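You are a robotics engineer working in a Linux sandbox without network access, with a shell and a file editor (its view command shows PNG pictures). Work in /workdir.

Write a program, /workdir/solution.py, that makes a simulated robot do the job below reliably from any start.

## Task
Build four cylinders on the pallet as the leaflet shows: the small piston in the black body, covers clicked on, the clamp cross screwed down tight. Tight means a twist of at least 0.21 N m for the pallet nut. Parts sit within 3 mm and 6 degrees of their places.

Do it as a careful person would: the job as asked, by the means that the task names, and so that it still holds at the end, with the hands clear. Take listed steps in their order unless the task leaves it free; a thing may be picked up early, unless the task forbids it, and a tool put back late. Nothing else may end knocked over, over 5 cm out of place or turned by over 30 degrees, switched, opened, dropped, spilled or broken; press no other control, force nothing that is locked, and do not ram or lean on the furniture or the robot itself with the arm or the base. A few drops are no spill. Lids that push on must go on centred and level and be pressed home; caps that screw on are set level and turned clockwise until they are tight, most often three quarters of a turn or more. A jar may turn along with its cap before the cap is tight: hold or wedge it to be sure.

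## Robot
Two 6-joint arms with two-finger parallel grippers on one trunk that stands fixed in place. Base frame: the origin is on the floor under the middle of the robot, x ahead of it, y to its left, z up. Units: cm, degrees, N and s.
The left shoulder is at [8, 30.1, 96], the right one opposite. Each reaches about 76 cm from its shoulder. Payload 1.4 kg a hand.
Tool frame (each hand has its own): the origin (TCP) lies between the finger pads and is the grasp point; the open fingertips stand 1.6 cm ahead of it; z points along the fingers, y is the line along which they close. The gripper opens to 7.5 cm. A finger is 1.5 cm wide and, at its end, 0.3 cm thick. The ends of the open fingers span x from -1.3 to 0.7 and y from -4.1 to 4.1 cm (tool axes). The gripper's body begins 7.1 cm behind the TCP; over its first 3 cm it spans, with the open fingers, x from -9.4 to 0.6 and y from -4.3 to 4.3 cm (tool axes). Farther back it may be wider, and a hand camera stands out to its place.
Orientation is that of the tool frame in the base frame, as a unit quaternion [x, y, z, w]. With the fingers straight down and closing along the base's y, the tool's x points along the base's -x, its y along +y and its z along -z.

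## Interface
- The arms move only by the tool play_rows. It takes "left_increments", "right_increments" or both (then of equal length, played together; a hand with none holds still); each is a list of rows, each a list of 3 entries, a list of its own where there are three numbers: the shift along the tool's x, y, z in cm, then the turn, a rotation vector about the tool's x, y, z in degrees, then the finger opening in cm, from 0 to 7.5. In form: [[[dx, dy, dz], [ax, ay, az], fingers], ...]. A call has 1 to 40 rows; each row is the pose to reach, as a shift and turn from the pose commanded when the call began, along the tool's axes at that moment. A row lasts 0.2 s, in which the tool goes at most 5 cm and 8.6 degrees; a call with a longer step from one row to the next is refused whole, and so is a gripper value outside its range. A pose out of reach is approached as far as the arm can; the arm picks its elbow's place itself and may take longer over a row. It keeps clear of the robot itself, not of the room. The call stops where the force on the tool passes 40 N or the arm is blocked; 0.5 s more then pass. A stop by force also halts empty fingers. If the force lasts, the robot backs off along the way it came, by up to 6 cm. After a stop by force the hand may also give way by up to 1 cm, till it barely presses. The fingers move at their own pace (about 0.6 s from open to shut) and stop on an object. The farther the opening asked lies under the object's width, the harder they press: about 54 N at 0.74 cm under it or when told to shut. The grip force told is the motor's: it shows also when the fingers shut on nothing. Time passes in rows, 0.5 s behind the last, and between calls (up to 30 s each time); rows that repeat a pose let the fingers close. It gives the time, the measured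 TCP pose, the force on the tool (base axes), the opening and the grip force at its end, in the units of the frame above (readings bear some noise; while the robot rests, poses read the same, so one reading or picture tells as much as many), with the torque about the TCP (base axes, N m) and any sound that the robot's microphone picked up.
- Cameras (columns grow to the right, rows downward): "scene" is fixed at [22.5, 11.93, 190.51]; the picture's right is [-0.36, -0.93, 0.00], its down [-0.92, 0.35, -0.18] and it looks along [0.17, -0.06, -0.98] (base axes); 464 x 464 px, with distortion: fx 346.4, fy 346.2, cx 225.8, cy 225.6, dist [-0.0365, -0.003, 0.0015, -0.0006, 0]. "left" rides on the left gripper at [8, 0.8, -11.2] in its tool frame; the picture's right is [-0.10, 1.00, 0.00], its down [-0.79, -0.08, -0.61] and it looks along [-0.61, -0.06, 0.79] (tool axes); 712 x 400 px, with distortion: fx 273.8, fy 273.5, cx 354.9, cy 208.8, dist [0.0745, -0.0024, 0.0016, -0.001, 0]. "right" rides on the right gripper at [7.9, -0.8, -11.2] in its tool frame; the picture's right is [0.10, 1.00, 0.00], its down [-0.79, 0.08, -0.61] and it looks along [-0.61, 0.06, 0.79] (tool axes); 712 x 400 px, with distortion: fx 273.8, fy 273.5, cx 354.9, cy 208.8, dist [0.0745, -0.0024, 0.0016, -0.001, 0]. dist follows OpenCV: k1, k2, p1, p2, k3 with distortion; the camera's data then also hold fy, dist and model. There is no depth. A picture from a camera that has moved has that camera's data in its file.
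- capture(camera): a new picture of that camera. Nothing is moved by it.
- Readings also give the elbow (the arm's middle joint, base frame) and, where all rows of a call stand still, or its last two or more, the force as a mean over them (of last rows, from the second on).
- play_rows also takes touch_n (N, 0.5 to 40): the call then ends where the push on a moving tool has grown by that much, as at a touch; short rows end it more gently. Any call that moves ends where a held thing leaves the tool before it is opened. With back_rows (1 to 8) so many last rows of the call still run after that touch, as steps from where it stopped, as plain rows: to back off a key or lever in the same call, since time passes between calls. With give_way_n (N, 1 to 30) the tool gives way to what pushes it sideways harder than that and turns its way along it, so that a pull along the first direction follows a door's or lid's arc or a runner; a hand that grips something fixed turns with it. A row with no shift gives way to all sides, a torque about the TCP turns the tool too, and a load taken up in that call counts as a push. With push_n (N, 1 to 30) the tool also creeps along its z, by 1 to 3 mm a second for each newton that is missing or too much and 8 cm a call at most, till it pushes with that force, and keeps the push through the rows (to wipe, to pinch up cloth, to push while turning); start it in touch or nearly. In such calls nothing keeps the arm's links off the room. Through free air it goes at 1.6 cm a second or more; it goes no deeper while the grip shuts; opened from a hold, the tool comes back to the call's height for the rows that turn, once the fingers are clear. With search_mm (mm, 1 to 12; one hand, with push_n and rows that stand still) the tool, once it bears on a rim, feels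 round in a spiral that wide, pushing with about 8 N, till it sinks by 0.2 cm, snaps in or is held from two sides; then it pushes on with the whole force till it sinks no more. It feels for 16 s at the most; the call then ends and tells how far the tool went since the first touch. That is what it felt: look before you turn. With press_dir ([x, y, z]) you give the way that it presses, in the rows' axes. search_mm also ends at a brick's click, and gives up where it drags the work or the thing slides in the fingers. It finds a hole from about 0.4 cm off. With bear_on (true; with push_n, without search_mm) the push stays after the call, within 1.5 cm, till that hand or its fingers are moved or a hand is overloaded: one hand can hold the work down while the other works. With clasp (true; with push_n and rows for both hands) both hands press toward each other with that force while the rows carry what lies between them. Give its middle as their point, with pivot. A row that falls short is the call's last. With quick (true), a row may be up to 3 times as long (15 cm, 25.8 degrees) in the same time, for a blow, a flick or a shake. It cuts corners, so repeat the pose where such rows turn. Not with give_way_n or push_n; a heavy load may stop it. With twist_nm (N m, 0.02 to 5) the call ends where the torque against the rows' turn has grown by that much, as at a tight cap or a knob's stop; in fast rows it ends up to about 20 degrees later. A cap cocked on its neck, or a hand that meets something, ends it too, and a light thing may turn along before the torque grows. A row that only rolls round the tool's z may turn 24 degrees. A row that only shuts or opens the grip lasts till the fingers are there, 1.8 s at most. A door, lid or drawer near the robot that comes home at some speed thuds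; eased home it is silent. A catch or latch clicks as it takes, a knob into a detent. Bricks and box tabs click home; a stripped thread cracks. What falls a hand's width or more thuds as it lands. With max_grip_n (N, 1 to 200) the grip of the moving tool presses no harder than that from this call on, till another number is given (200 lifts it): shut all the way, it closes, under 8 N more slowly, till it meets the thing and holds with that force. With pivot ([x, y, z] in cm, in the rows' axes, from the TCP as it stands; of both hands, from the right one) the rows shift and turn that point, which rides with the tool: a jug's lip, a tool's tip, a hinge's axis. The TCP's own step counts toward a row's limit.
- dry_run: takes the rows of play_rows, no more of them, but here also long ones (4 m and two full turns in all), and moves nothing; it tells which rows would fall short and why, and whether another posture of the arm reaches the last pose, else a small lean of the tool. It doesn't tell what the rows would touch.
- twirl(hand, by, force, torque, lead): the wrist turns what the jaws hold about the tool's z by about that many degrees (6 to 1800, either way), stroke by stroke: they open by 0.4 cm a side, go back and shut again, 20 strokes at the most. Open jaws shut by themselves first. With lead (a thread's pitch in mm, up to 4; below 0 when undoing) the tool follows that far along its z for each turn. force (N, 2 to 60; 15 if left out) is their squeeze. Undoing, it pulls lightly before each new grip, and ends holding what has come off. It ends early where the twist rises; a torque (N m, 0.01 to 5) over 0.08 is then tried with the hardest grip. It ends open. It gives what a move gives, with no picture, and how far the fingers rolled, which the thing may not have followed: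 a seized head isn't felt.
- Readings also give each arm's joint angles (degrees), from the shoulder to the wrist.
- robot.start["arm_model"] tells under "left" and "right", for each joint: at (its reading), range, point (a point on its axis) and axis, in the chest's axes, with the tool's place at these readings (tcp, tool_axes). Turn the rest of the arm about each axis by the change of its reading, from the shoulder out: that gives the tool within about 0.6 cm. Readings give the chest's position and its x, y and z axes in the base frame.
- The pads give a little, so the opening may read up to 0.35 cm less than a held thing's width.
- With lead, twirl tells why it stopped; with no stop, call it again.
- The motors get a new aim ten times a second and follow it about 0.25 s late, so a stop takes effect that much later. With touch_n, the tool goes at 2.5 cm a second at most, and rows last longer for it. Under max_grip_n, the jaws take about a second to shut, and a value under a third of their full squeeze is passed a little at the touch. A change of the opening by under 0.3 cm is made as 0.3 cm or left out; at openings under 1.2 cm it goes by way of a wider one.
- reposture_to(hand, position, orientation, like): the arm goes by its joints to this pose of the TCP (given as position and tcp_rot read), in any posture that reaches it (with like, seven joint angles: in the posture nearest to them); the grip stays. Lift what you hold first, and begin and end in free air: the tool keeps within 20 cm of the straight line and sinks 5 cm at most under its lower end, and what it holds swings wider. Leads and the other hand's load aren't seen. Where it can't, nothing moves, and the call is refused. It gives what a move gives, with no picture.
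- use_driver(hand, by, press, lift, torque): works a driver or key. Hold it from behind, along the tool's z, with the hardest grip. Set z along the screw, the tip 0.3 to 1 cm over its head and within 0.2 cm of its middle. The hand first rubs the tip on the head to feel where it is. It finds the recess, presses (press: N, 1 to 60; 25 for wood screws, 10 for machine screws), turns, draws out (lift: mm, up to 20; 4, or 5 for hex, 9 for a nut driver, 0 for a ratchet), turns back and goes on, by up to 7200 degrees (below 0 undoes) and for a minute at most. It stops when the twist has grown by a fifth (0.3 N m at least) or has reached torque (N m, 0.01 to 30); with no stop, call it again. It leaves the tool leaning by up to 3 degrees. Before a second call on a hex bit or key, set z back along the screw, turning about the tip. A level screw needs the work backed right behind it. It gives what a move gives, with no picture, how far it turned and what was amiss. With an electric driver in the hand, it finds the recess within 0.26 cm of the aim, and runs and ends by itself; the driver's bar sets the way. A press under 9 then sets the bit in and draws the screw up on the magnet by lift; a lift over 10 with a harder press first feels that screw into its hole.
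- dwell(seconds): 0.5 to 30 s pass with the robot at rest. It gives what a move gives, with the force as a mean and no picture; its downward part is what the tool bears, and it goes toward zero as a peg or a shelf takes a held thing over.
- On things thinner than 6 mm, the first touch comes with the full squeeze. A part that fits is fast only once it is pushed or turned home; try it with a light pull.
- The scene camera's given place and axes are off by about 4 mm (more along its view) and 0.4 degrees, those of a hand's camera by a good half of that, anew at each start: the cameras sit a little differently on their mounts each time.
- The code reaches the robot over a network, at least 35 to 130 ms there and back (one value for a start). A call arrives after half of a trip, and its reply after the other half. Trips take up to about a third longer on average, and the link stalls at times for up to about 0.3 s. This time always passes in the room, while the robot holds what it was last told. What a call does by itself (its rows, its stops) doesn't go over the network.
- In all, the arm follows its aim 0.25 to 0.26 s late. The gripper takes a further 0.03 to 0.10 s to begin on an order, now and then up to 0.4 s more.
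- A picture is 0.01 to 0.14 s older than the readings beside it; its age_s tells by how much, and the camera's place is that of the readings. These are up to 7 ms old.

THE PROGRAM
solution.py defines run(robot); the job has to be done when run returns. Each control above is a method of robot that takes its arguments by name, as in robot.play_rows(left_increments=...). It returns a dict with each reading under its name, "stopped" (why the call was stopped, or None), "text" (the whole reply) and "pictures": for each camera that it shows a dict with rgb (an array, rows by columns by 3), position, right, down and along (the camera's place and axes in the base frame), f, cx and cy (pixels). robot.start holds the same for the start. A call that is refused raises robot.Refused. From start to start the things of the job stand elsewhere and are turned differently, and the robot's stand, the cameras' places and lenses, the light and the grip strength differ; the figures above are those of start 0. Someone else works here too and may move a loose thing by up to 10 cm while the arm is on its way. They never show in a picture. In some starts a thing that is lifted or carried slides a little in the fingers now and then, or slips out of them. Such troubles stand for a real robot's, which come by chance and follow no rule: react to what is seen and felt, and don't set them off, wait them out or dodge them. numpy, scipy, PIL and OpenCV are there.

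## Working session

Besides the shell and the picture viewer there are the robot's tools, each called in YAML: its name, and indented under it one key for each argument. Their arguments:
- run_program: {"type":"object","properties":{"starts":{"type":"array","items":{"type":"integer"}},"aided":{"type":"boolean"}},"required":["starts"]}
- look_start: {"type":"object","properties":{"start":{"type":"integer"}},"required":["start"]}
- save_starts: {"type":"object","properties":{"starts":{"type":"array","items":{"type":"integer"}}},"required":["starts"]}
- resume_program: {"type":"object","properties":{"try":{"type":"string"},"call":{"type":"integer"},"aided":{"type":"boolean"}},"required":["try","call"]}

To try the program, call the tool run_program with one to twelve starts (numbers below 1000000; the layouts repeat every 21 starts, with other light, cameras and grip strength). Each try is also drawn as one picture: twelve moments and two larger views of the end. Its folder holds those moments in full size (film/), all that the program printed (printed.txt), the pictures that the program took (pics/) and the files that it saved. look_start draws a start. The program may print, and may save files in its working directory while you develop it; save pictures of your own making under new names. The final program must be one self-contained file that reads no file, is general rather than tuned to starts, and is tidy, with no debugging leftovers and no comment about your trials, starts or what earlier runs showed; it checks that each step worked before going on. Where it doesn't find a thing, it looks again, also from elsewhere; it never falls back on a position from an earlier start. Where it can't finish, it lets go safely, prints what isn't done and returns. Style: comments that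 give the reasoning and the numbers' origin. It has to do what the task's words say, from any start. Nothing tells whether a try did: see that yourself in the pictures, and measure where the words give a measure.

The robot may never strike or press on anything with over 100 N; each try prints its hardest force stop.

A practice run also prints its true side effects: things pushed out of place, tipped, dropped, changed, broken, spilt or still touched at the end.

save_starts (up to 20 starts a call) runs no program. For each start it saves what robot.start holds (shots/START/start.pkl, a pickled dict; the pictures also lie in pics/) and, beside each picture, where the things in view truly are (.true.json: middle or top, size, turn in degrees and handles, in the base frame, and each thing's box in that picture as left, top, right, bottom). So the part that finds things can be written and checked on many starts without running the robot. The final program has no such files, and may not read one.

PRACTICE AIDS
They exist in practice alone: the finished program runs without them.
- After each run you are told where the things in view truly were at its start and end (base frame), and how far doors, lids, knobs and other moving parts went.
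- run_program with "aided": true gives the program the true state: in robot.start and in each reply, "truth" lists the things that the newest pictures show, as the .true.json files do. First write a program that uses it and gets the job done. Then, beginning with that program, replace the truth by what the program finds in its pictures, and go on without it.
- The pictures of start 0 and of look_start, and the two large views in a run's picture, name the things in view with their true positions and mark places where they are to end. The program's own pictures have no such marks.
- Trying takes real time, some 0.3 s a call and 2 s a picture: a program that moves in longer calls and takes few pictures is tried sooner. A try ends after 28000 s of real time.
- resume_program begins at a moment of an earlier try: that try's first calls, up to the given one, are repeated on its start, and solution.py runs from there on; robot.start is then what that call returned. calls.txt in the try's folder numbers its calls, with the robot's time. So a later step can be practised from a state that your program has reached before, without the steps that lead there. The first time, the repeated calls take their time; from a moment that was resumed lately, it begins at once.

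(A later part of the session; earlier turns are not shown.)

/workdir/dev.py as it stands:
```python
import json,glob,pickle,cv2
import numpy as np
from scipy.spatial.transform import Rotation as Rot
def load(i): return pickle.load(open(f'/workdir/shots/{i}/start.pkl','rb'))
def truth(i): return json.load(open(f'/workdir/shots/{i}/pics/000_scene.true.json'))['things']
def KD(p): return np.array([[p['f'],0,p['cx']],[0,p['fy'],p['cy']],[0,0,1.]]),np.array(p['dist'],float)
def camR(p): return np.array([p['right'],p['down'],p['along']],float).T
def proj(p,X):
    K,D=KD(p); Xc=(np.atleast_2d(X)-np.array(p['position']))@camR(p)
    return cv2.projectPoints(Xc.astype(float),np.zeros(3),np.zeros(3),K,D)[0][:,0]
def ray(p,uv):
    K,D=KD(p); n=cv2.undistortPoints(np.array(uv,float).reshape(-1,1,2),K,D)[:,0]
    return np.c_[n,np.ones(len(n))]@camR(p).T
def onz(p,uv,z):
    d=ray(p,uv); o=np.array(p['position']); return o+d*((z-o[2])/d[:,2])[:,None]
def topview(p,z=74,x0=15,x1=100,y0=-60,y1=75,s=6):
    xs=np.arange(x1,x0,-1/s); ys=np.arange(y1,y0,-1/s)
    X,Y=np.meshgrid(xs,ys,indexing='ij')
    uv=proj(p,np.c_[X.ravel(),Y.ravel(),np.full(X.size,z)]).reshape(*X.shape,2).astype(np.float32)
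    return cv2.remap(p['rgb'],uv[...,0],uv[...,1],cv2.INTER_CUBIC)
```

View /workdir/tmp/a.png

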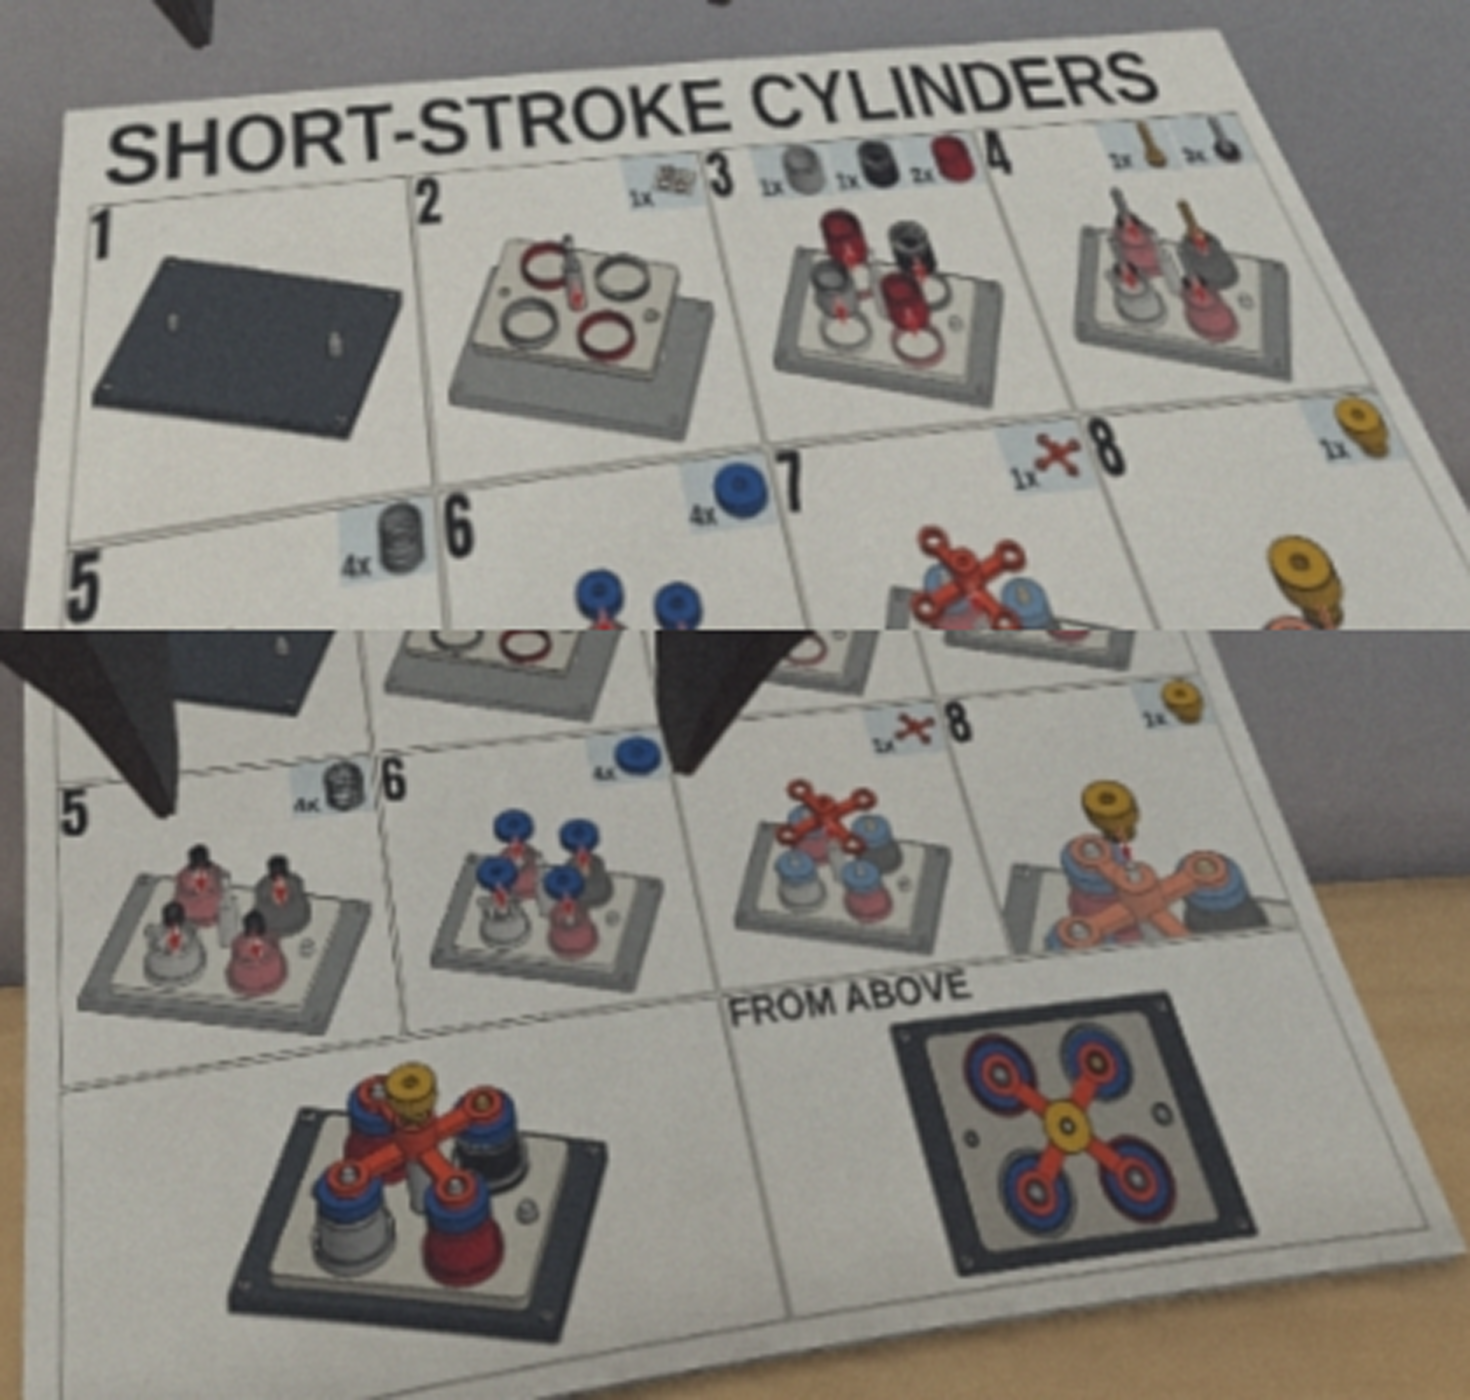

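```bash
cd /workdir; cat > tmp/k1.py <<'E'
import sys; sys.path.insert(0,'/workdir')
from dev import *
def rotv(v): return Rot.from_rotvec(np.radians(v)).as_matrix()
def FK(m,q):
    R=np.array(m['tool_axes']).T; p=np.array(m['tcp'])
    for i in range(6,-1,-1):
        a=np.array(m['axis'][i]); 
        if not a.any(): continue
        Q=rotv(a/np.linalg.norm(a)*(q[i]-m['at'][i])); o=np.array(m['point'][i])
        p=o+Q@(p-o); R=Q@R
    return p+[0,0,96],R
s=load(17)
for h in ('left','right'):
    m=s['arm_model'][h]
    q0=[0,0,0,103.8,0,90,0]
    q0=[0,0,0,90,90,90,0]
    P=np.array(m['point']);print(h,np.linalg.norm(P[3]-P[1]),np.linalg.norm(P[4]-P[3]))
    R=np.array(m['tool_axes']).T; t=np.array(m['tcp'])
    print(((P-t)@R).round(3)); print((np.array(m['axis'])@R).round(3))
    f=P[4]-P[3]; print('forearm angle',np.degrees(np.arctan2(np.hypot(f[0],f[1]),f[2])),m['at'])
L=pickle.load(open('/workdir/runs/004_start17/log.pkl','rb'))
for e in L:
    if e[0]=='go':
        r=e[4]; p,R=FK(s['arm_model']['left'],r['left_joint angles'])
        print((p-r['left_position']).round(2),np.degrees(Rot.from_matrix(R@Rot.from_quat(r['left_tcp_rot']).as_matrix().T).as_rotvec()).round(2))
for e in L:
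    if e[0]=='pic':
        r=e[5];p=e[3];R=Rot.from_quat(r['left_tcp_rot']).as_matrix()
        print(((p['position']-np.array(r['left_position']))@R).round(2),(R.T@camR(p)).round(3).tolist(),p['age_s'])
print(L[1][4])
E
python3 tmp/k1.py | cut -c1-900
```

```text
left 26.40065340100506 25.22824012887145
[[ 2.5713e+01  6.7440e+00  6.1710e+00]
 [ 2.3821e+01  6.3270e+00  2.0500e+00]
 [ 2.3821e+01  6.3270e+00  2.0500e+00]
 [ 2.0196e+01  5.6120e+00 -2.4092e+01]
 [-4.4050e+00  2.1000e-02 -2.4027e+01]
 [-8.2530e+00 -8.7900e-01 -1.6628e+01]
 [-4.3920e+00 -9.0000e-03 -1.3095e+01]]
[[-0.014 -0.007  1.   ]
 [-0.222  0.975  0.004]
 [ 0.     0.     0.   ]
 [-0.222  0.975  0.004]
 [-0.222  0.975  0.004]
 [-0.975 -0.222 -0.   ]
 [-0.     0.    -1.   ]]
forearm angle 91.04476249857375 [12.87, 8.95, 0.0, 95.86, 76.09, 90.23, 12.8]
right 26.403011191907638 25.223031142192244
[[ 2.2105e+01  1.3372e+01  5.3830e+00]
 [ 2.0317e+01  1.2441e+01  1.3040e+00]
 [ 2.0317e+01  1.2441e+01  1.3040e+00]
 [ 1.8238e+01  1.1084e+01 -2.4981e+01]
 [-4.3600e+00 -7.9000e-02 -2.4032e+01]
 [-7.9430e+00 -1.7480e+00 -1.6632e+01]
 [-4.4050e+00 -3.0000e-03 -1.3102e+01]]
[[ 0.    -0.012 -1.   ]
 [-0.443  0.896 -0.011]
 [ 0.     0.     0.   ]
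 [-0.443  0.896 -0.011]
 [-0.443  0.896 -0.011]
 [ 0.897  0.443 -0.   ]
 [ 0.     0.     1.   ]]
forearm angle 91.86301237287692 [-26.28, 5.05, 0.0, 100.57, 74.08, 90.65, -26.29]
[ 0.02 -0.01  0.03] [-0.15  0.01  0.04]
[-0.02  0.03  0.03] [-0.02 -0.1  -0.06]
[ 0.02 -0.02  0.03] [-0.07 -0.01 -0.02]
[-0.01  0.02  0.03] [-0.07 -0.08  0.11]
[-0.01  0.02 -0.06] [-0.01  0.13  0.09]
[ 0.03  0.01 -0.  ] [ 0.01 -0.02 -0.07]
[0.02 0.01 0.01] [-0.01 -0.08  0.02]
[-0.01  0.01  0.03] [-0.05 -0.05  0.08]
[-0.01  0.02 -0.01] [ 0.01 -0.01  0.09]
[ 0.   -0.04  0.03] [ 0.01 -0.06 -0.13]
[ 0.02 -0.03  0.03] [ 0.04 -0.1   0.01]
[-0.    0.01 -0.01] [ 0.06 -0.    0.05]
[ 0.04 -0.03  0.  ] [ 0.07 -0.03 -0.04]
[ 0.01 -0.04  0.01] [-0.04  0.07 -0.08]
[ 0.03 -0.01  0.01] [-0.02  0.02 -0.02]
[-0.03 -0.02  0.04] [-0.02 -0.02 -0.02]
[-0.01 -0.01 -0.01] [ 0.    0.05 -0.  ]
[0.04 0.02 0.01] [ 0.06 -0.04 -0.06]
[-0.01 -0.02 -0.01] [ 0.    0.05 -0.04]
[  8.11   0.91 -11.19] [[-0.099, -0.792, -0.603], [0.995, -0.079, -0.059], [-0.001, -0.605, 0.796]] 0.083
[  7.94   0.84 -11.31] [[-0.098, -0.788, -0.608], [0.995, -0.077, -0.06], [0.0, -0.611, 0.792]] 0.09
[  7.98   0.81 -11.3 ] [[-0.097, -0.788, -0.608], [0.995, -0.078, -0.059], [-0.001, -0.611, 0.791]] 0.075
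[  8.05   0.84 -11.24] [[-0.099, -0.791, -0.604], [0.995, -0.08, -0.058], [-0.002, -0.607, 0.795]] 0.082
[  8.12   0.89 -11.19] [[-0.1, -0.793, -0.601], [0.995, -0.081, -0.06], [-0.001, -0.604, 0.797]] 0.067
[  7.97   0.86 -11.29] [[-0.097, -0.787, -0.609], [0.995, -0.077, -0.059], [-0.001, -0.612, 0.791]] 0.086
[  7.93   0.86 -11.3 ] [[-0.097, -0.788, -0.608], [0.995, -0.077, -0.058], [-0.001, -0.611, 0.792]] 0.095
[  8.     0.85 -11.31] [[-0.098, -0.787, -0.61], [0.995, -0.079, -0.058], [-0.003, -0.612, 0.79]] 0.08
[  7.99   0.86 -11.3 ] [[-0.099, -0.787, -0.609], [0.995, -0.079, -0.06], [-0.001, -0.612, 0.791]] 0.075
[  8.05   0.81 -11.3 ] [[-0.097, -0.788, -0.608], [0.995, -0.078, -0.058], [-0.002, -0.611, 0.791]] 0.1
[  8.     0.8  -11.29] [[-0.098, -0.788, -0.608], [0.995, -0.078, -0.059], [-0.001, -0.611, 0.791]] 0.085
[  7.94   0.84 -11.31] [[-0.098, -0.788, -0.607], [0.995, -0.078, -0.059], [-0.001, -0.61, 0.792]] 0.094
[  7.99   0.85 -11.3 ] [[-0.098, -0.788, -0.608], [0.995, -0.079, -0.058], [-0.002, -0.611, 0.792]] 0.07
[  8.03   0.87 -11.32] [[-0.098, -0.788, -0.608], [0.995, -0.077, -0.06], [0.0, -0.611, 0.791]] 0.089
[  8.     0.83 -11.29] [[-0.098, -0.787, -0.609], [0.995, -0.078, -0.059], [-0.001, -0.612, 0.791]] 0.097
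[  7.98   0.86 -11.28] [[-0.099, -0.787, -0.609], [0.995, -0.079, -0.059], [-0.001, -0.612, 0.791]] 0.083
[  7.9    0.89 -11.28] [[-0.098, -0.787, -0.61], [0.995, -0.079, -0.058], [-0.002, -0.612, 0.79]] 0.092
{'stopped': None, 'text': "t: 3.8\nleft_position: [61.25, 20.97, 107.19]\nleft_tcp_rot: [0.001, 0.928, 0.004, 0.371]\nleft_contact_force: [1.2, -1.3, -0.3]\nleft_wrist_torque: [-0.06, 0.07, 0.0]\nleft_gripper_width: 7.5\nleft_grasp_force: 0.2\nleft_joint angles: [11.0, 50.8, 0.0, 16.5, 69.6, 97.9, 7.7]\nleft_elbow: [27.99, 25.7, 112.7]\nleft hand out of reach, approached as far as the arm can: row 8 (row 8: the arm can't take that pose from this posture; short by 0.6 cm and 0.0 degrees)\nright_position: [28.11, -43.34, 97.43]\nright_tcp_rot: [0.0, 1.0, -0.006, 0.0]\nright_contact_force: [0.0, 0.5, -0.4]\nright_wrist_torque: [-0.01, 0.0, 0.03]\nright_gripper_width: 7.5\nright_grasp_force: 0.2\nright_joint angles: [-26.3, 5.1, 0.0, 100.6, 74.1, 90.7, -26.3]\nright_elbow: [9.9, -31.89, 122.3]\nleft joints allow a turn about the tool's z of: [40.0, -20.0]\nchest position: [-0.02, 0.01, 96.0]
```

```bash
cd /workdir; cat > ex_base.py <<'E'
import time, pickle
import numpy as np, cv2
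from scipy.spatial.transform import Rotation as Rot

def rotv(v): return Rot.from_rotvec(np.radians(v)).as_matrix()
def vec(R): return np.degrees(Rot.from_matrix(R).as_rotvec())
DOWN=np.diag([-1.,1,-1])
def orient(yaw,tilt): return rotv([0,0,yaw])@rotv([0,-tilt,0])@DOWN
def joints(side,p,R):
    """side +1 left, -1 right -> (stretch, q1,q2,q3,q4,q5,q6)"""
    w=p-16.63*R[:,2]-4.40*R[:,0]-[6,30*side,96]
    a=np.arctan2(w[1],w[0]); u=np.array([np.cos(a),np.sin(a),0]); v=np.array([-u[1],u[0],0])
    z=R[:,2]
    pitch=np.arctan2(z@u,-z[2]); out=np.arcsin(np.clip(z@v,-1,1))
    r=np.hypot(w[0],w[1])-2-7.4*np.sin(pitch); h=w[2]+7.4*np.cos(pitch)
    d=np.hypot(r,h)
    bend=np.arccos(np.clip((d*d-26.4**2-25.225**2)/(2*26.4*25.225),-1,1))
    q2=np.arctan2(r,h)-np.arctan2(25.225*np.sin(bend),26.4+25.225*np.cos(bend))
    q2=np.degrees(q2); q3=np.degrees(bend)+13.76; q4=180-np.degrees(pitch)-q2-q3
    x0=-(u*np.cos(pitch)+np.array([0,0,1])*np.sin(pitch)); y0=np.cross(z,x0)
    roll=np.degrees(np.arctan2(R[:,0]@y0,R[:,0]@x0))
    return np.array([d,-side*np.degrees(a),q2,q3,q4,90+side*np.degrees(out),-side*roll])
def ok(side,p,R,dmax=51.0):
    j=joints(side,p,R)
    return j[0]<dmax and j[2]>-80 and j[3]<172 and abs(j[4])<86 and abs(j[5]-90)<84 and abs(j[6])<116
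LOG=[]
class Arm:
    def __init__(s,robot,name):
        s.r=robot; s.n=name; s.side=1 if name=='left' else -1; s.take(robot.start); s.cp,s.cR=s.p.copy(),s.R.copy(); s.g=7.5
    def take(s,rep):
        s.rep=rep
        s.p=np.array(rep[s.n+'_position'],float); s.R=Rot.from_quat(rep[s.n+'_tcp_rot']).as_matrix()
    def rows(s,p,R,g,step=3.0,turn=7.0,hold=0):
        d=s.cR.T@(p-s.cp); w=vec(s.cR.T@R)
        n=int(max(1,np.ceil(np.linalg.norm(d)/step),np.ceil(np.linalg.norm(w)/turn)))
        rows=[[(d*k/n).tolist(),(w*k/n).tolist(),float(g)] for k in range(1,n+1)]
        return rows+[rows[-1]]*hold
    def go(s,p=None,R=None,g=None,step=3.0,turn=7.0,hold=0,**kw):
        p=s.cp if p is None else np.array(p,float); R=s.cR if R is None else R; g=s.g if g is None else g
        if not ok(s.side,p,R):
            print('UNREACH',p,joints(s.side,p,R).round(1)); return None
        t0=time.time()
        rep=s.r.play_rows(**{s.n+'_increments':s.rows(p,R,g,step,turn,hold)},**kw)
        s.take(rep); s.cp,s.cR,s.g=p.copy(),R.copy(),g
        print('%s t=%.1f cmd'%(s.n,rep['t']),p.round(2),'err',(s.p-p).round(2),vec(s.R@R.T).round(2),'F',rep[s.n+'_contact_force'],'w',rep[s.n+'_gripper_width'],rep[s.n+'_grasp_force'],'stop',rep['stopped'],'real %.1f'%(time.time()-t0))
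        extra=[l for l in rep['text'].split('\n') if not l.startswith(('left_','right_','t:','chest','left joints','right joints'))]
        if extra: print('    ',extra)
        if rep['stopped'] or 'out of reach' in rep['text']: s.cp,s.cR=s.p.copy(),s.R.copy()
        LOG.append(('go',s.n,p,R,{k:v for k,v in rep.items() if k!='pictures'}))
        return rep
    def snap(s,tag,cam=None):
        rep=s.r.capture(camera=cam or s.n)
        pic=rep['pictures'][cam or s.n]
        LOG.append(('pic',tag,cam or s.n,pic,{k:v for k,v in rep.items() if k!='pictures'},{k:v for k,v in s.rep.items() if k!='pictures'}))
        return pic
def dump(): pickle.dump(LOG,open('log.pkl','wb'))
E
python3 - <<'E'
from ex_base import *
L=pickle.load(open('/workdir/runs/004_start17/log.pkl','rb'))
for e in L[::5]:
    if e[0]=='go':
        r=e[4]
        for h,s in (('left',1),('right',-1)):
            print(joints(s,np.array(r[h+'_position']),Rot.from_quat(r[h+'_tcp_rot']).as_matrix()).round(1),r[h+'_joint angles'])
E
```

```text
[39.7 13.1  0.1 93.2 58.  96.4 11.6] [13.0, 0.1, 0.0, 93.1, 58.0, 96.3, 11.7]
[ 37.5 -26.4   5.1 100.6  74.   90.6 -26.4] [-26.3, 5.1, 0.0, 100.6, 74.1, 90.7, -26.3]
[51.6 12.5 48.9 19.8 66.1 97.8  7.8] [12.5, 48.4, 0.0, 20.8, 65.6, 97.8, 7.9]
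[ 37.5 -26.4   5.1 100.6  74.   90.6 -26.4] [-26.3, 5.1, 0.0, 100.6, 74.1, 90.7, -26.3]
[42.1 -8.7 28.5 84.5 41.9 93.8  8. ] [-8.7, 28.5, 0.0, 84.6, 41.9, 93.9, 8.1]
[ 37.5 -26.4   5.1 100.6  74.   90.6 -26.4] [-26.3, 5.1, 0.0, 100.6, 74.1, 90.7, -26.3]
[ 37.4  17.4  22.7 100.8  46.9  91.7   9.6] [17.4, 22.7, 0.0, 100.8, 46.9, 91.8, 9.7]
[ 37.5 -26.4   5.1 100.6  74.   90.6 -26.4] [-26.3, 5.1, 0.0, 100.6, 74.1, 90.7, -26.3]
[ 39.8 -33.1  30.   93.   56.8  90.3 -15.5] [-33.1, 30.0, 0.0, 93.0, 56.8, 90.3, -15.5]
[ 37.5 -26.3   5.1 100.6  74.   90.6 -26.4] [-26.3, 5.1, 0.0, 100.6, 74.1, 90.7, -26.3]
```

```bash
cd /workdir; cat ex_base.py > solution.py; cat >> solution.py <<'E'
def run(robot):
    L=Arm(robot,'left'); Rr=Arm(robot,'right')
    # fingers at several openings, in front of the plain table
    L.go([45,30,95],orient(0,10),hold=2)
    # base plate and pallet from many postures
    for i,(p,yaw,tilt) in enumerate([([50,37,90],0,0),([52,37,87],0,15),([52,37,86],0,35),([52,37,86],40,35),([52,37,86],-40,35),([50,37,86],-80,20),([50,37,86],80,20),([50,37,90],0,10),
            ([46,6,90],-30,5),([46,6,84],-30,10),([48,6,80],-30,25),([50,6,81],-30,40),([48,6,82],10,25),([46,6,82],-70,25),([46,6,84],-30,10)]):
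        L.go(p,orient(yaw,tilt),hold=2); L.snap('b%d'%i)
    for g in (5,3,1.5,0):
        L.go(g=g,hold=4); L.snap('g%.1f'%g); print(L.rep['left_gripper_width'])
    L.go(g=7.5,hold=4)
    # close, low views
    L.go([46,24,88],orient(0,30))
    L.go([50,22,79.5],orient(-10,35),hold=2); L.snap('black')
    L.go([50,22,88],orient(-10,35))
    L.go([35,35,95],orient(0,0))
    Rr.go([40,-28,90],orient(0,10),hold=2)
    for i,(p,yaw,tilt) in enumerate([([47,-27.7,79],0,0),([48,-27.7,79],0,20),([50,-27.7,79],0,40),([50,-27.7,86],20,20),([49,-12,86],30,20),([49,-12,80],30,10),([52,-11,79.5],30,35),([52,-11,86],30,35),([46,6,86],40,15),([48,6,81],40,30),([44,-10,86],20,10),([42,-9,81],10,10),([41,-9,83],0,30),([40,-25,90],0,10)]):
        Rr.go(p,orient(yaw,tilt),hold=2); Rr.snap('r%d'%i)
    # the left fingers seen by the right camera
    L.go([42,8,95],orient(0,0),hold=2)
    Rr.go([42,-3,92],orient(90,40),hold=2); Rr.snap('f0')
    L.go([42,8,95],orient(-90,0),hold=2); Rr.snap('f1')
    dump()
E
```

```text
(no output)
```

run_program:
  starts: [17]
  aided: true

```text
start 17: the program ran to its end; ended at 92 s after 77 calls; force stops 0; side effects: none; picture: runs/005_start17/film.png
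truly, at the start (base frame, cm): cylinder pallet middle [50.0, 37.1, 78.0], turned 118.0 degrees; cylinder body middle [35.0, 28.9, 75.6], turned -136.0 degrees; large piston middle [58.8, 13.6, 76.3], turned 51.0 degrees; return spring middle [25.9, -15.4, 74.8], turned 29.0 degrees; cylinder body middle [42.6, 22.7, 75.6], turned 174.0 degrees; small piston middle [32.4, -9.7, 76.3], turned -5.0 degrees; return spring middle [31.9, 6.0, 74.8], turned 67.0 degrees; cylinder body middle [23.6, 28.1, 75.6], turned 166.0 degrees; large piston middle [27.0, -9.5, 76.3], turned 68.0 degrees; return spring middle [43.6, -8.9, 74.8], turned 89.0 degrees; cylinder body middle [56.8, 20.9, 75.6], turned 48.0 degrees; large piston middle [36.0, -14.5, 76.3], turned -57.0 degrees; return spring middle [49.3, -8.5, 74.8], turned -151.0 degrees; clamp cross middle [42.6, -27.7, 75.1], turned 94.0 degrees; cylinder cover middle [32.1, 18.7, 74.7], turned 114.0 degrees; cylinder cover middle [28.0, 41.7, 74.7], turned -160.0 degrees
truly, at the end (base frame, cm): cylinder pallet middle [50.0, 37.1, 78.0], turned 118.0 degrees; cylinder body middle [35.0, 28.9, 75.6], turned -136.0 degrees; large piston middle [58.8, 13.6, 76.3], turned 51.0 degrees; cylinder body middle [42.6, 22.7, 75.6], turned 174.0 degrees; small piston middle [32.4, -9.7, 76.3], turned -5.0 degrees; return spring middle [31.9, 6.0, 74.8], turned 67.0 degrees; cylinder body middle [23.6, 28.1, 75.6], turned 166.0 degrees; large piston middle [27.0, -9.5, 76.3], turned 68.0 degrees; cylinder body middle [56.8, 20.9, 75.6], turned 48.0 degrees; clamp cross middle [42.6, -27.7, 75.1], turned 94.0 degrees; cylinder cover middle [32.1, 18.7, 74.7], turned 114.0 degrees; cylinder cover middle [28.0, 41.7, 74.7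], turned -160.0 degrees; cylinder cover middle [58.3, -11.0, 74.7], turned -73.0 degrees; pallet nut middle [51.7, -17.6, 75.3], turned 53.0 degrees; leaflet middle [75.5, 8.5, 87.3], turned -85.0 degrees
22. 88.] err [ 0.03  0.09 -0.18] [0.2 0.4 0.3] F [3.0, 0.1, -0.6] w 7.5 0.0 stop None real 1.5
left t=57.5 cmd [35. 35. 95.] err [-0.12 -0.12 -0.15] [-0.23  0.11  0.23] F [-1.6, 0.0, -1.2] w 7.5 0.0 stop None real 2.9
right t=59.9 cmd [ 40. -28.  90.] err [-0.06 -0.05  0.08] [ 0.25 -0.1  -0.21] F [-1.3, -1.2, -0.7] w 7.5 0.0 stop None real 3.2
right t=61.9 cmd [ 47.  -27.7  79. ] err [-0.07  0.06  0.22] [ 0.   -0.34  0.11] F [-1.8, 0.8, 1.1] w 7.5 0.0 stop None real 2.4
right t=63.5 cmd [ 48.  -27.7  79. ] err [-0.03 -0.03 -0.22] [ 0.02  0.66 -0.11] F [1.2, 0.9, -0.5] w 7.5 0.1 stop None real 1.7
right t=65.2 cmd [ 50.  -27.7  79. ] err [-0.07 -0.02 -0.24] [ 0.04  0.38 -0.11] F [-0.4, 0.2, 0.9] w 7.5 0.0 stop None real 2.2
right t=67.2 cmd [ 50.  -27.7  86. ] err [-0.01  0.02  0.13] [ 0.02 -0.11 -0.12] F [-1.9, -0.5, -0.1] w 7.5 0.0 stop None real 2.0
right t=69.5 cmd [ 49. -12.  86.] err [-0.11  0.03  0.16] [ 0.12 -0.    0.04] F [-1.6, -1.3, -0.4] w 7.5 0.0 stop None real 2.5
right t=70.9 cmd [ 49. -12.  80.] err [ 0.01 -0.04  0.04] [ 0.21 -0.16  0.03] F [-1.5, -0.2, 0.0] w 7.5 0.0 stop None real 1.5
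right t=72.7 cmd [ 52.  -11.   79.5] err [-0.13  0.06 -0.4 ] [-0.34  0.33  0.07] F [-0.2, 0.1, -1.1] w 7.5 0.1 stop None real 1.8
right t=74.4 cmd [ 52. -11.  86.] err [-0.13 -0.05 -0.53] [-0.4   0.57  0.06] F [-0.3, 0.4, -0.6] w 7.5 0.0 stop None real 1.7
UNREACH [46.  6. 86.] [51.9 42.  73.9 13.8 77.3 90.5  1.9]
right t=76.9 cmd [48.  6. 81.] err [0.01 0.08 0.31] [ 0.23 -0.3   0.25] F [-1.4, -1.5, 0.0] w 7.5 0.1 stop None real 3.2
right t=79.2 cmd [ 44. -10.  86.] err [-0.07  0.07 -0.29] [0.03 0.22 0.35] F [0.9, 0.8, 0.3] w 7.5 0.0 stop None real 2.6
right t=80.6 cmd [42. -9. 81.] err [0.09 0.05 0.2 ] [ 0.07 -0.25  0.03] F [-0.2, -0.6, 0.8] w 7.5 0.0 stop None real 1.9
right t=82.4 cmd [41. -9. 83.] err [-0.05 -0.06 -0.23] [-0.11  0.45 -0.03] F [0.0, 1.5, 0.2] w 7.5 0.1 stop None real 2.1
right t=84.7 cmd [ 40. -25.  90.] err [-0.01  0.02 -0.18] [-0.34  0.13 -0.03] F [-0.7, 1.1, -0.5] w 7.5 0.1 stop None real 2.6
UNREACH [42.  8. 95.] [49.7 28.6 46.9 45.5 87.7 90.  28.6]
right t=88.5 cmd [42. -3. 92.] err [ 0.02 -0.07  0.01] [-0.05 -0.15 -0.31] F [-1.1, 0.0, -0.6] w 7.5 0.1 stop None real 4.8
left t=91.8 cmd [42.  8. 95.] err [-0.11  1.53  0.13] [0.89 0.24 2.43] F [2.1, 3.5, 0.1] w 7.48 0.0 stop None real 3.9
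     ['left hand out of reach, approached as far as the arm can: row 13 (row 13: the arm would meet the other arm; short by 0.5 cm and 2.0 degrees)']
```

```bash
cd /workdir; head -32 runs/005_start17/printed.txt | cut -c1-160; cat >> dev.py <<'E'
def pics(run):
    L=pickle.load(open(glob.glob(f'/workdir/runs/{run:03d}_*')[0]+'/log.pkl','rb'))
    return {e[1]:e[3] for e in L if e[0]=='pic'},L
def montage(ims,cols=2,name='/workdir/tmp/a.png',labels=None,flip=True,scale=1):
    ims=[np.ascontiguousarray(i[::-1,::-1] if flip else i) for i in ims]
    if scale!=1: ims=[cv2.resize(i,None,fx=scale,fy=scale,interpolation=cv2.INTER_CUBIC) for i in ims]
    H=max(i.shape[0] for i in ims); W=max(i.shape[1] for i in ims)
    ims=[np.pad(i,((0,H-i.shape[0]),(0,W-i.shape[1]),(0,0))) for i in ims]
    if labels:
        for i,l in zip(ims,labels): cv2.putText(i,str(l),(4,16),0,0.55,(255,255,0),1,cv2.LINE_AA)
    while len(ims)%cols: ims.append(np.zeros_like(ims[0]))
    cv2.imwrite(name,np.vstack([np.hstack(ims[i:i+cols]) for i in range(0,len(ims),cols)])[:,:,::-1])
E
python3 - <<'E'
from dev import *
P,L=pics(5); print(list(P))
for k,t in enumerate([['b0','b2','b5','b10','b11','g0.0','black','f1'],['r0','r2','r5','r6','r9','r11','r12','f0']]):
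    montage([P[x]['rgb'] for x in t],labels=t,name=f'tmp/a{k}.png')
for e in L:
    if e[0]=='pic':
        for t in e[4]['truth']:
            if t['name'] not in('cylinder body','return spring','cylinder cover','large piston','small piston','cylinder pallet','clamp cross'): print(e[1],t)
E
```

```text
left t=2.2 cmd [45. 30. 95.] err [-0.1   0.05  0.13] [ 0.24  0.02 -0.09] F [-1.0, -0.2, -0.5] w 7.5 0.1 stop None real 2.9
left t=3.9 cmd [50. 37. 90.] err [0.03 0.   0.58] [ 0.23 -0.34  0.23] F [1.1, -0.9, 1.1] w 7.5 0.0 stop None real 2.2
left t=5.6 cmd [52. 37. 87.] err [-0.17 -0.05 -0.33] [0.   0.52 0.  ] F [0.0, -0.5, -0.5] w 7.5 0.1 stop None real 1.9
left t=7.2 cmd [52. 37. 86.] err [-0.03 -0.01 -0.22] [ 0.14  0.56 -0.07] F [0.5, 0.0, -0.3] w 7.5 0.1 stop None real 1.6
left t=9.5 cmd [52. 37. 86.] err [-0.03  0.1   0.14] [ 0.25 -0.2  -0.11] F [-0.5, -0.6, 1.4] w 7.5 0.1 stop None real 2.5
left t=12.9 cmd [52. 37. 86.] err [-0.08 -0.01  0.09] [ 0.16 -0.35  0.24] F [-0.1, 0.1, 1.3] w 7.5 0.0 stop None real 4.0
left t=15.4 cmd [50. 37. 86.] err [-0.11  0.06  0.15] [-0.1  -0.17  0.33] F [-0.9, 0.2, 0.1] w 7.5 0.0 stop None real 3.1
left t=21.0 cmd [50. 37. 86.] err [-0.04  0.09  0.16] [-0.08 -0.37 -0.04] F [-1.1, 0.2, -0.3] w 7.5 0.0 stop None real 5.2
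left t=24.4 cmd [50. 37. 90.] err [-0.01  0.    0.11] [ 0.1  -0.21  0.12] F [-0.2, -0.4, 0.8] w 7.5 0.1 stop None real 3.8
left t=27.7 cmd [46.  6. 90.] err [-0.09  0.04  0.03] [ 0.01 -0.11 -0.04] F [0.5, -0.3, 0.1] w 7.5 0.0 stop None real 3.8
left t=29.3 cmd [46.  6. 84.] err [-0.18  0.05 -0.54] [0.35 0.65 0.11] F [0.3, -1.0, -0.2] w 7.5 0.0 stop None real 1.5
left t=31.0 cmd [48.  6. 80.] err [-0.14 -0.01 -0.27] [0.04 0.39 0.33] F [1.3, -1.6, 0.1] w 7.5 0.0 stop None real 1.3
left t=32.6 cmd [50.  6. 81.] err [-0.17  0.01 -0.36] [0.39 0.74 0.35] F [1.0, 0.4, -0.2] w 7.5 0.1 stop None real 1.4
left t=35.1 cmd [48.  6. 82.] err [-0.01  0.13  0.18] [ 0.03 -0.17 -0.  ] F [-0.4, 1.7, 0.8] w 7.5 0.2 stop None real 2.4
left t=38.5 cmd [46.  6. 82.] err [-0.02 -0.09  0.1 ] [ 0.25 -0.26  0.09] F [-0.4, -0.3, 1.2] w 7.5 0.0 stop None real 4.1
left t=41.0 cmd [46.  6. 84.] err [0.01 0.15 0.12] [-0.02  0.03 -0.25] F [-1.0, 0.8, -0.1] w 7.5 0.1 stop None real 2.7
left t=42.8 cmd [46.  6. 84.] err [0.02 0.12 0.05] [-0.05 -0.08 -0.25] F [-0.1, -0.1, 0.1] w 4.99 0.0 stop None real 2.0
4.99
left t=44.6 cmd [46.  6. 84.] err [0.02 0.11 0.04] [-0.09 -0.19 -0.14] F [0.8, -0.5, 0.2] w 2.99 0.0 stop None real 1.9
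2.99
left t=46.5 cmd [46.  6. 84.] err [0.01 0.11 0.03] [-0.09 -0.19 -0.14] F [1.0, -0.2, 0.4] w 1.5 0.1 stop None real 1.9
1.5
left t=48.3 cmd [46.  6. 84.] err [-0.04  0.14 -0.03] [-0.06 -0.08 -0.14] F [0.8, -0.8, 0.0] w 0.0 45.0 stop None real 1.9
0.0
left t=50.4 cmd [46.  6. 84.] err [-0.04  0.15 -0.03] [-0.06 -0.08 -0.14] F [0.6, -0.2, 0.0] w 7.5 0.0 stop None real 2.3
left t=52.4 cmd [46. 24. 88.] err [ 0.09  0.05 -0.09] [ 0.17  0.2  -0.19] F [2.7, -0.4, 0.0] w 7.5 0.0 stop None real 2.6
left t=54.1 cmd [50.  22.  79.5] err [0.   0.15 0.16] [0.04 0.2  0.39] F [-1.3, -0.1, -0.2] w 7.5 0.2 stop None real 3.0
left t=55.4 cmd [50. 22. 88.] err [ 0.03  0.09 -0.18] [0.2 0.4 0.3] F [3.0, 0.1, -0.6] w 7.5 0.0 stop None real 1.5
left t=57.5 cmd [35. 35. 95.] err [-0.12 -0.12 -0.15] [-0.23  0.11  0.23] F [-1.6, 0.0, -1.2] w 7.5 0.0 stop None real 2.9
right t=59.9 cmd [ 40. -28.  90.] err [-0.06 -0.05  0.08] [ 0.25 -0.1  -0.21] F [-1.3, -1.2, -0.7] w 7.5 0.0 stop None real 3.2
right t=61.9 cmd [ 47.  -27.7  79. ] err [-0.07  0.06  0.22] [ 0.   -0.34  0.11] F [-1.8, 0.8, 1.1] w 7.5 0.0 stop None real 2.4
right t=63.5 cmd [ 48.  -27.7  79. ] err [-0.03 -0.03 -0.22] [ 0.02  0.66 -0.11] F [1.2, 0.9, -0.5] w 7.5 0.1 stop None real 1.7
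['b0', 'b1', 'b2', 'b3', 'b4', 'b5', 'b6', 'b7', 'b8', 'b9', 'b10', 'b11', 'b12', 'b13', 'b14', 'g5.0', 'g3.0', 'g1.5', 'g0.0', 'black', 'r0', 'r1', 'r2', 'r3', 'r4', 'r5', 'r6', 'r7', 'r8', 'r9', 'r10', 'r11', 'r12', 'r13', 'f0', 'f1']
```

View /workdir/tmp/a0.png

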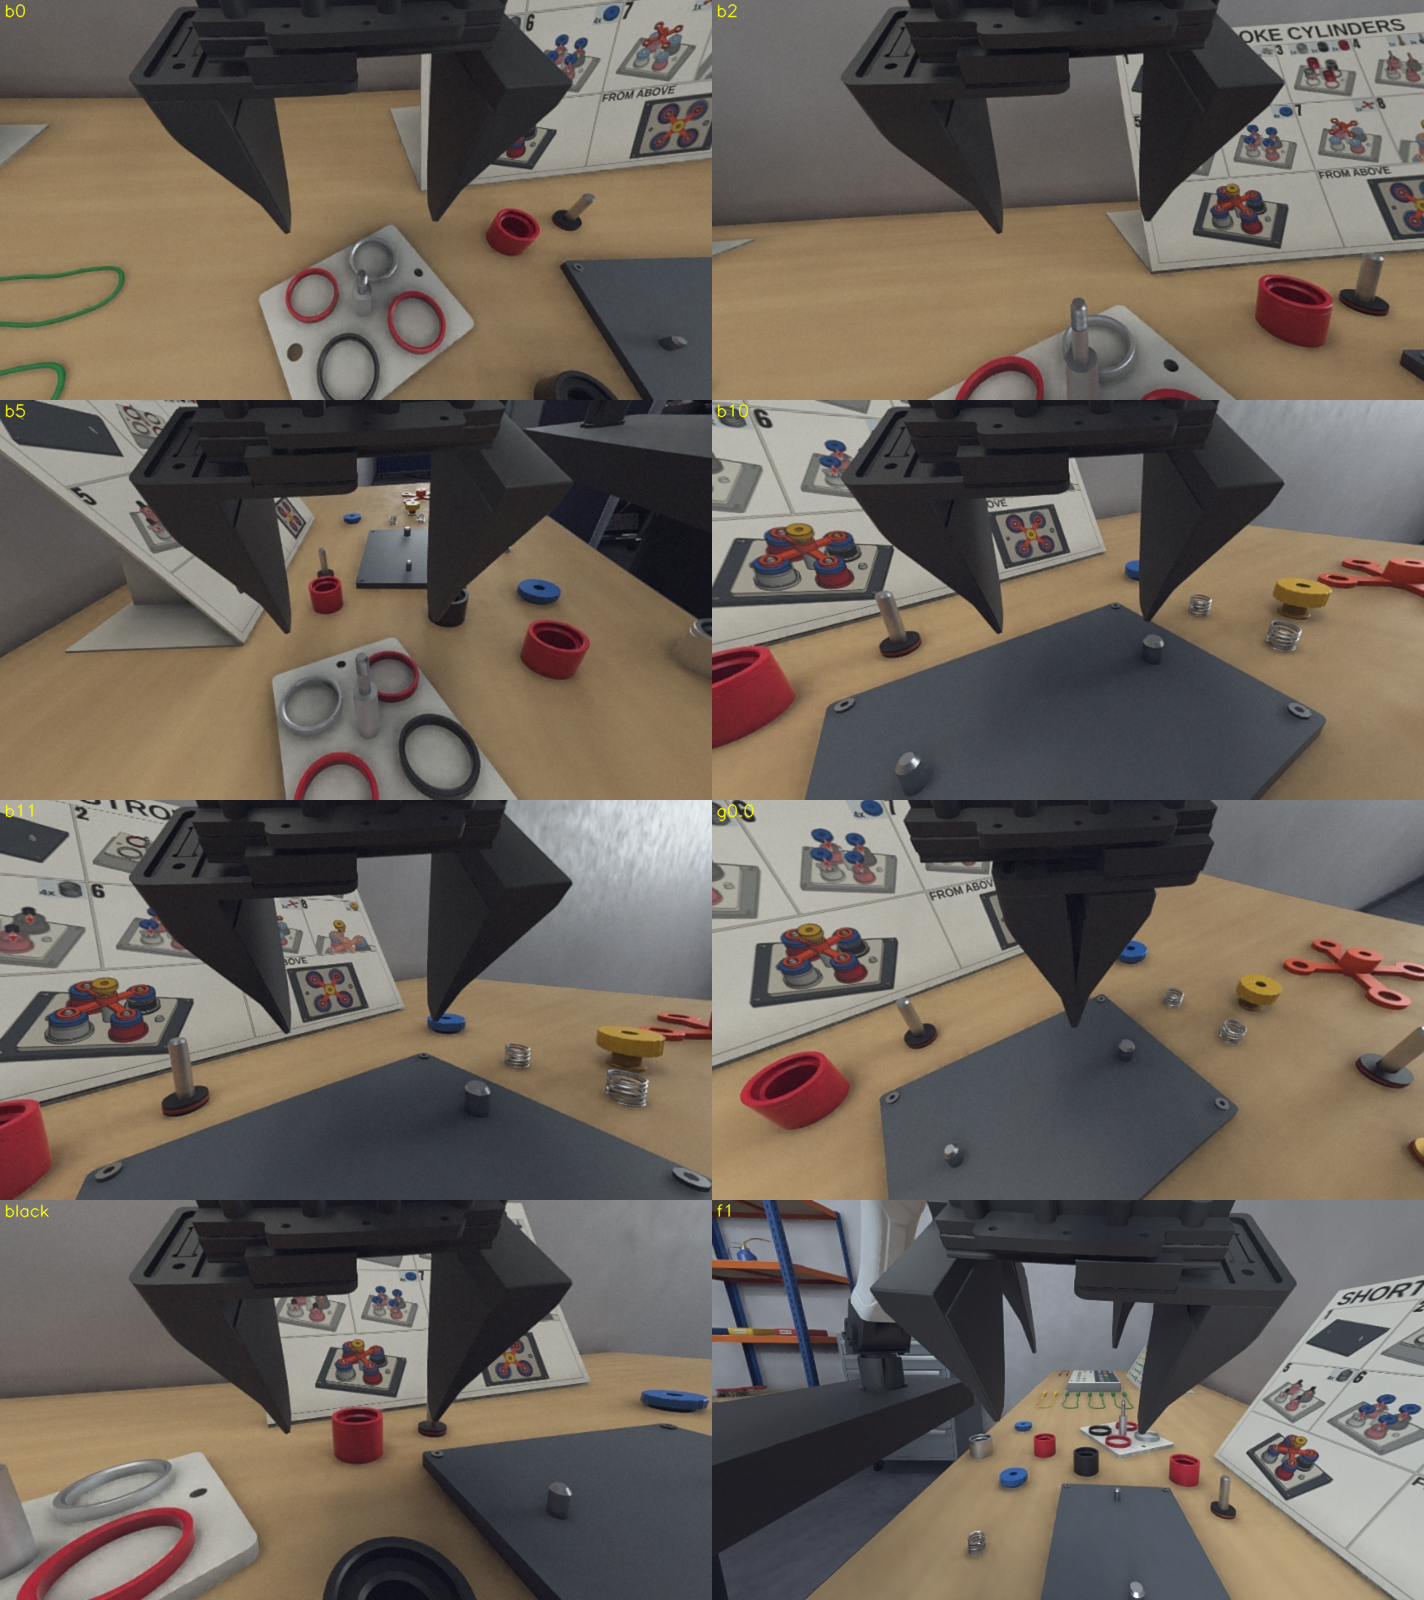

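View /workdir/tmp/a1.png

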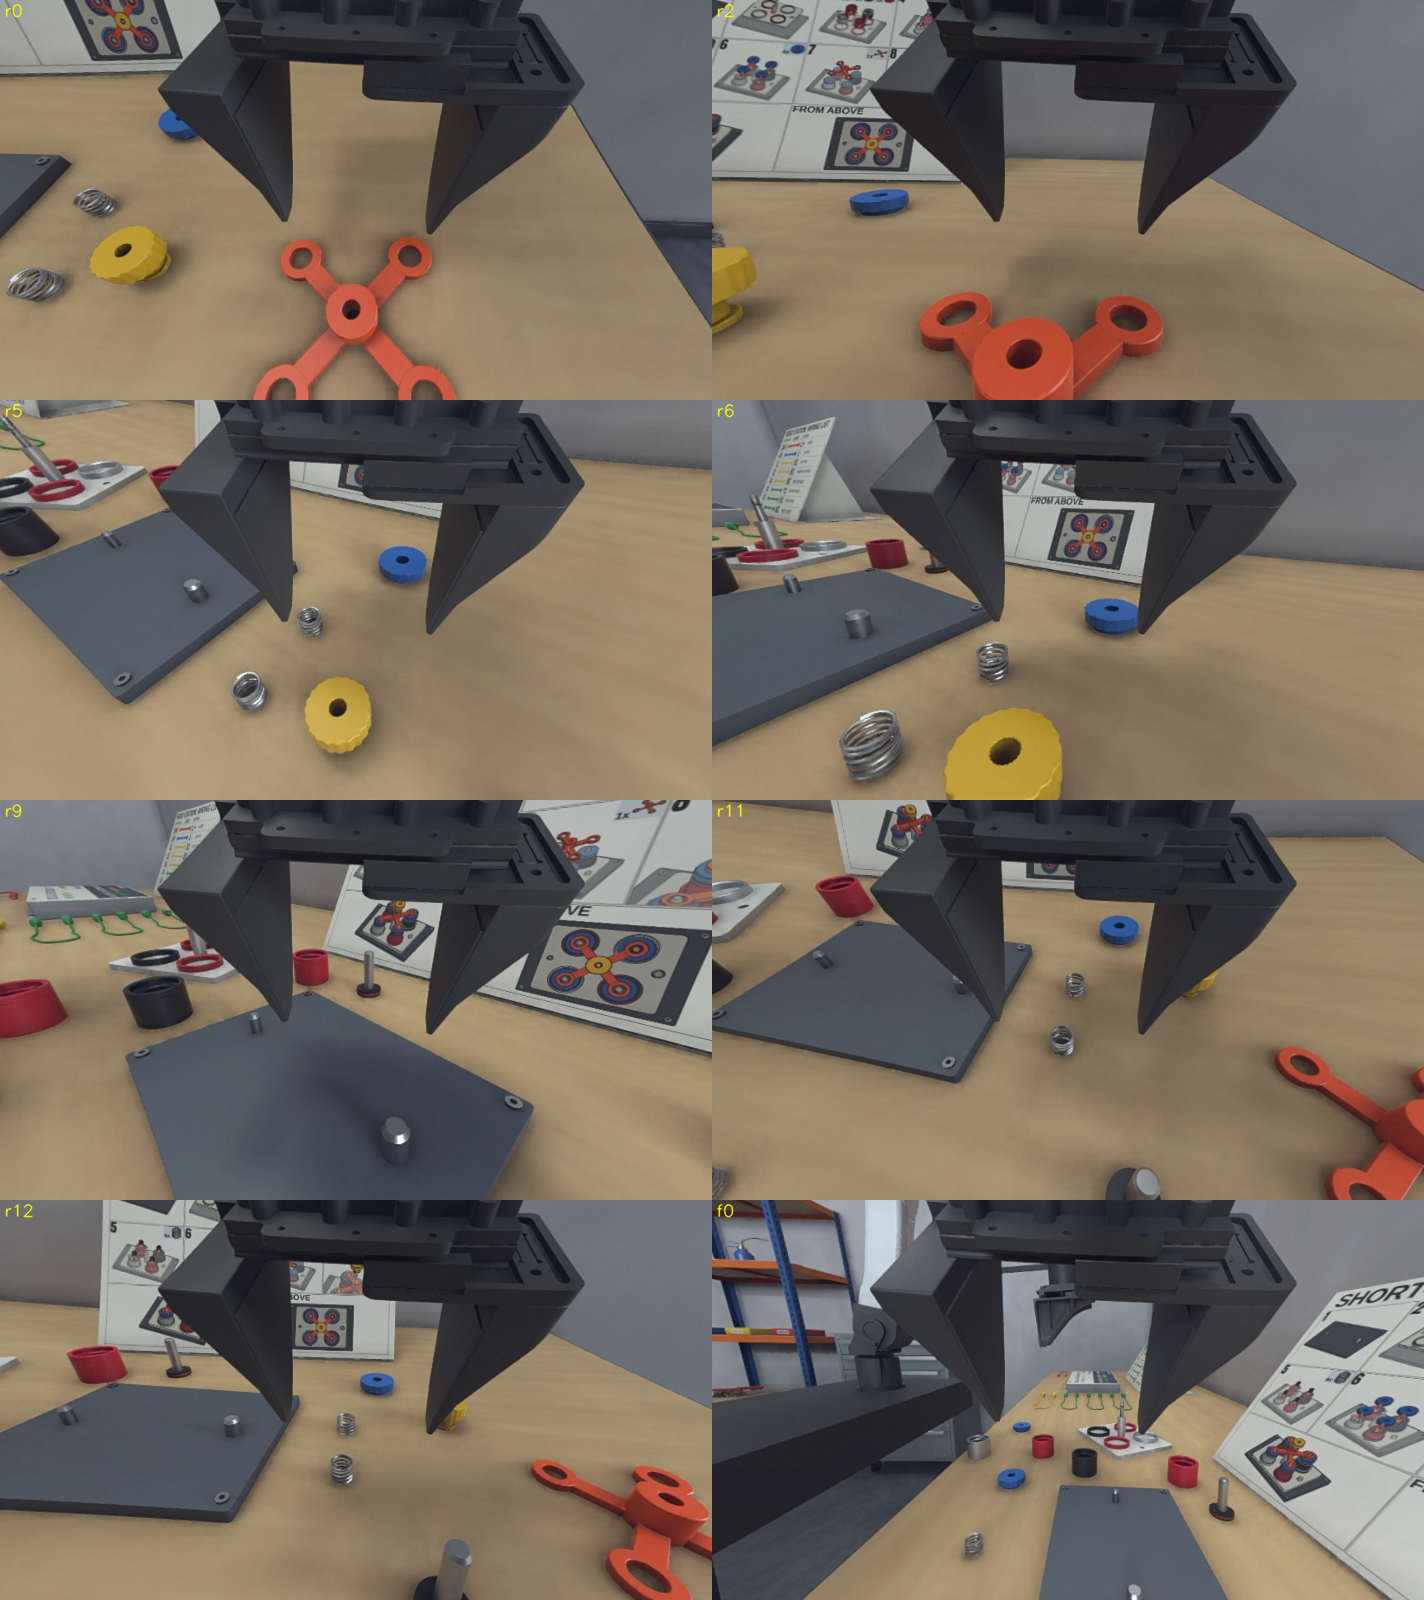

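```bash
cd /workdir; cat >> dev.py <<'E'
def circ(c,r,n=48):
    a=np.linspace(0,2*np.pi,n,endpoint=False); return np.array(c)+np.c_[r*np.cos(a),r*np.sin(a),0*a]
def overlay(p,T):
    im=p['rgb'].copy()
    for t in T:
        c=t['centre']; 
        if ((np.array(c)-p['position'])@p['along'])<3: continue
        if t['name'] in('cylinder pallet','clamp cross'):
            a=np.radians(t['yaw']);R=np.array([[np.cos(a),-np.sin(a)],[np.sin(a),np.cos(a)]])
            X=np.c_[np.array([[1,1],[1,-1],[-1,-1],[-1,1]])*np.array(t['size'][:2])/2@R.T+c[:2],np.full(4,74.)]
            cv2.polylines(im,[(proj(p,X)*16).astype(np.int32)],True,(0,255,0),1,cv2.LINE_AA,4)
        else:
            for z in t['foot_top_z']:
                uv=proj(p,circ([c[0],c[1],z],t['size'][0]/2))
                if abs(uv).max()<2000: cv2.polylines(im,[(uv*16).astype(np.int32)],True,(0,255,0),1,cv2.LINE_AA,4)
    return im
E
python3 - <<'E'
from dev import *
P,L=pics(5); T=truth(17)
t=['b0','b5','b10','r0','r9','r12']
montage([overlay(P[x],T) for x in t],labels=t)
E
```

```text
(no output)
```

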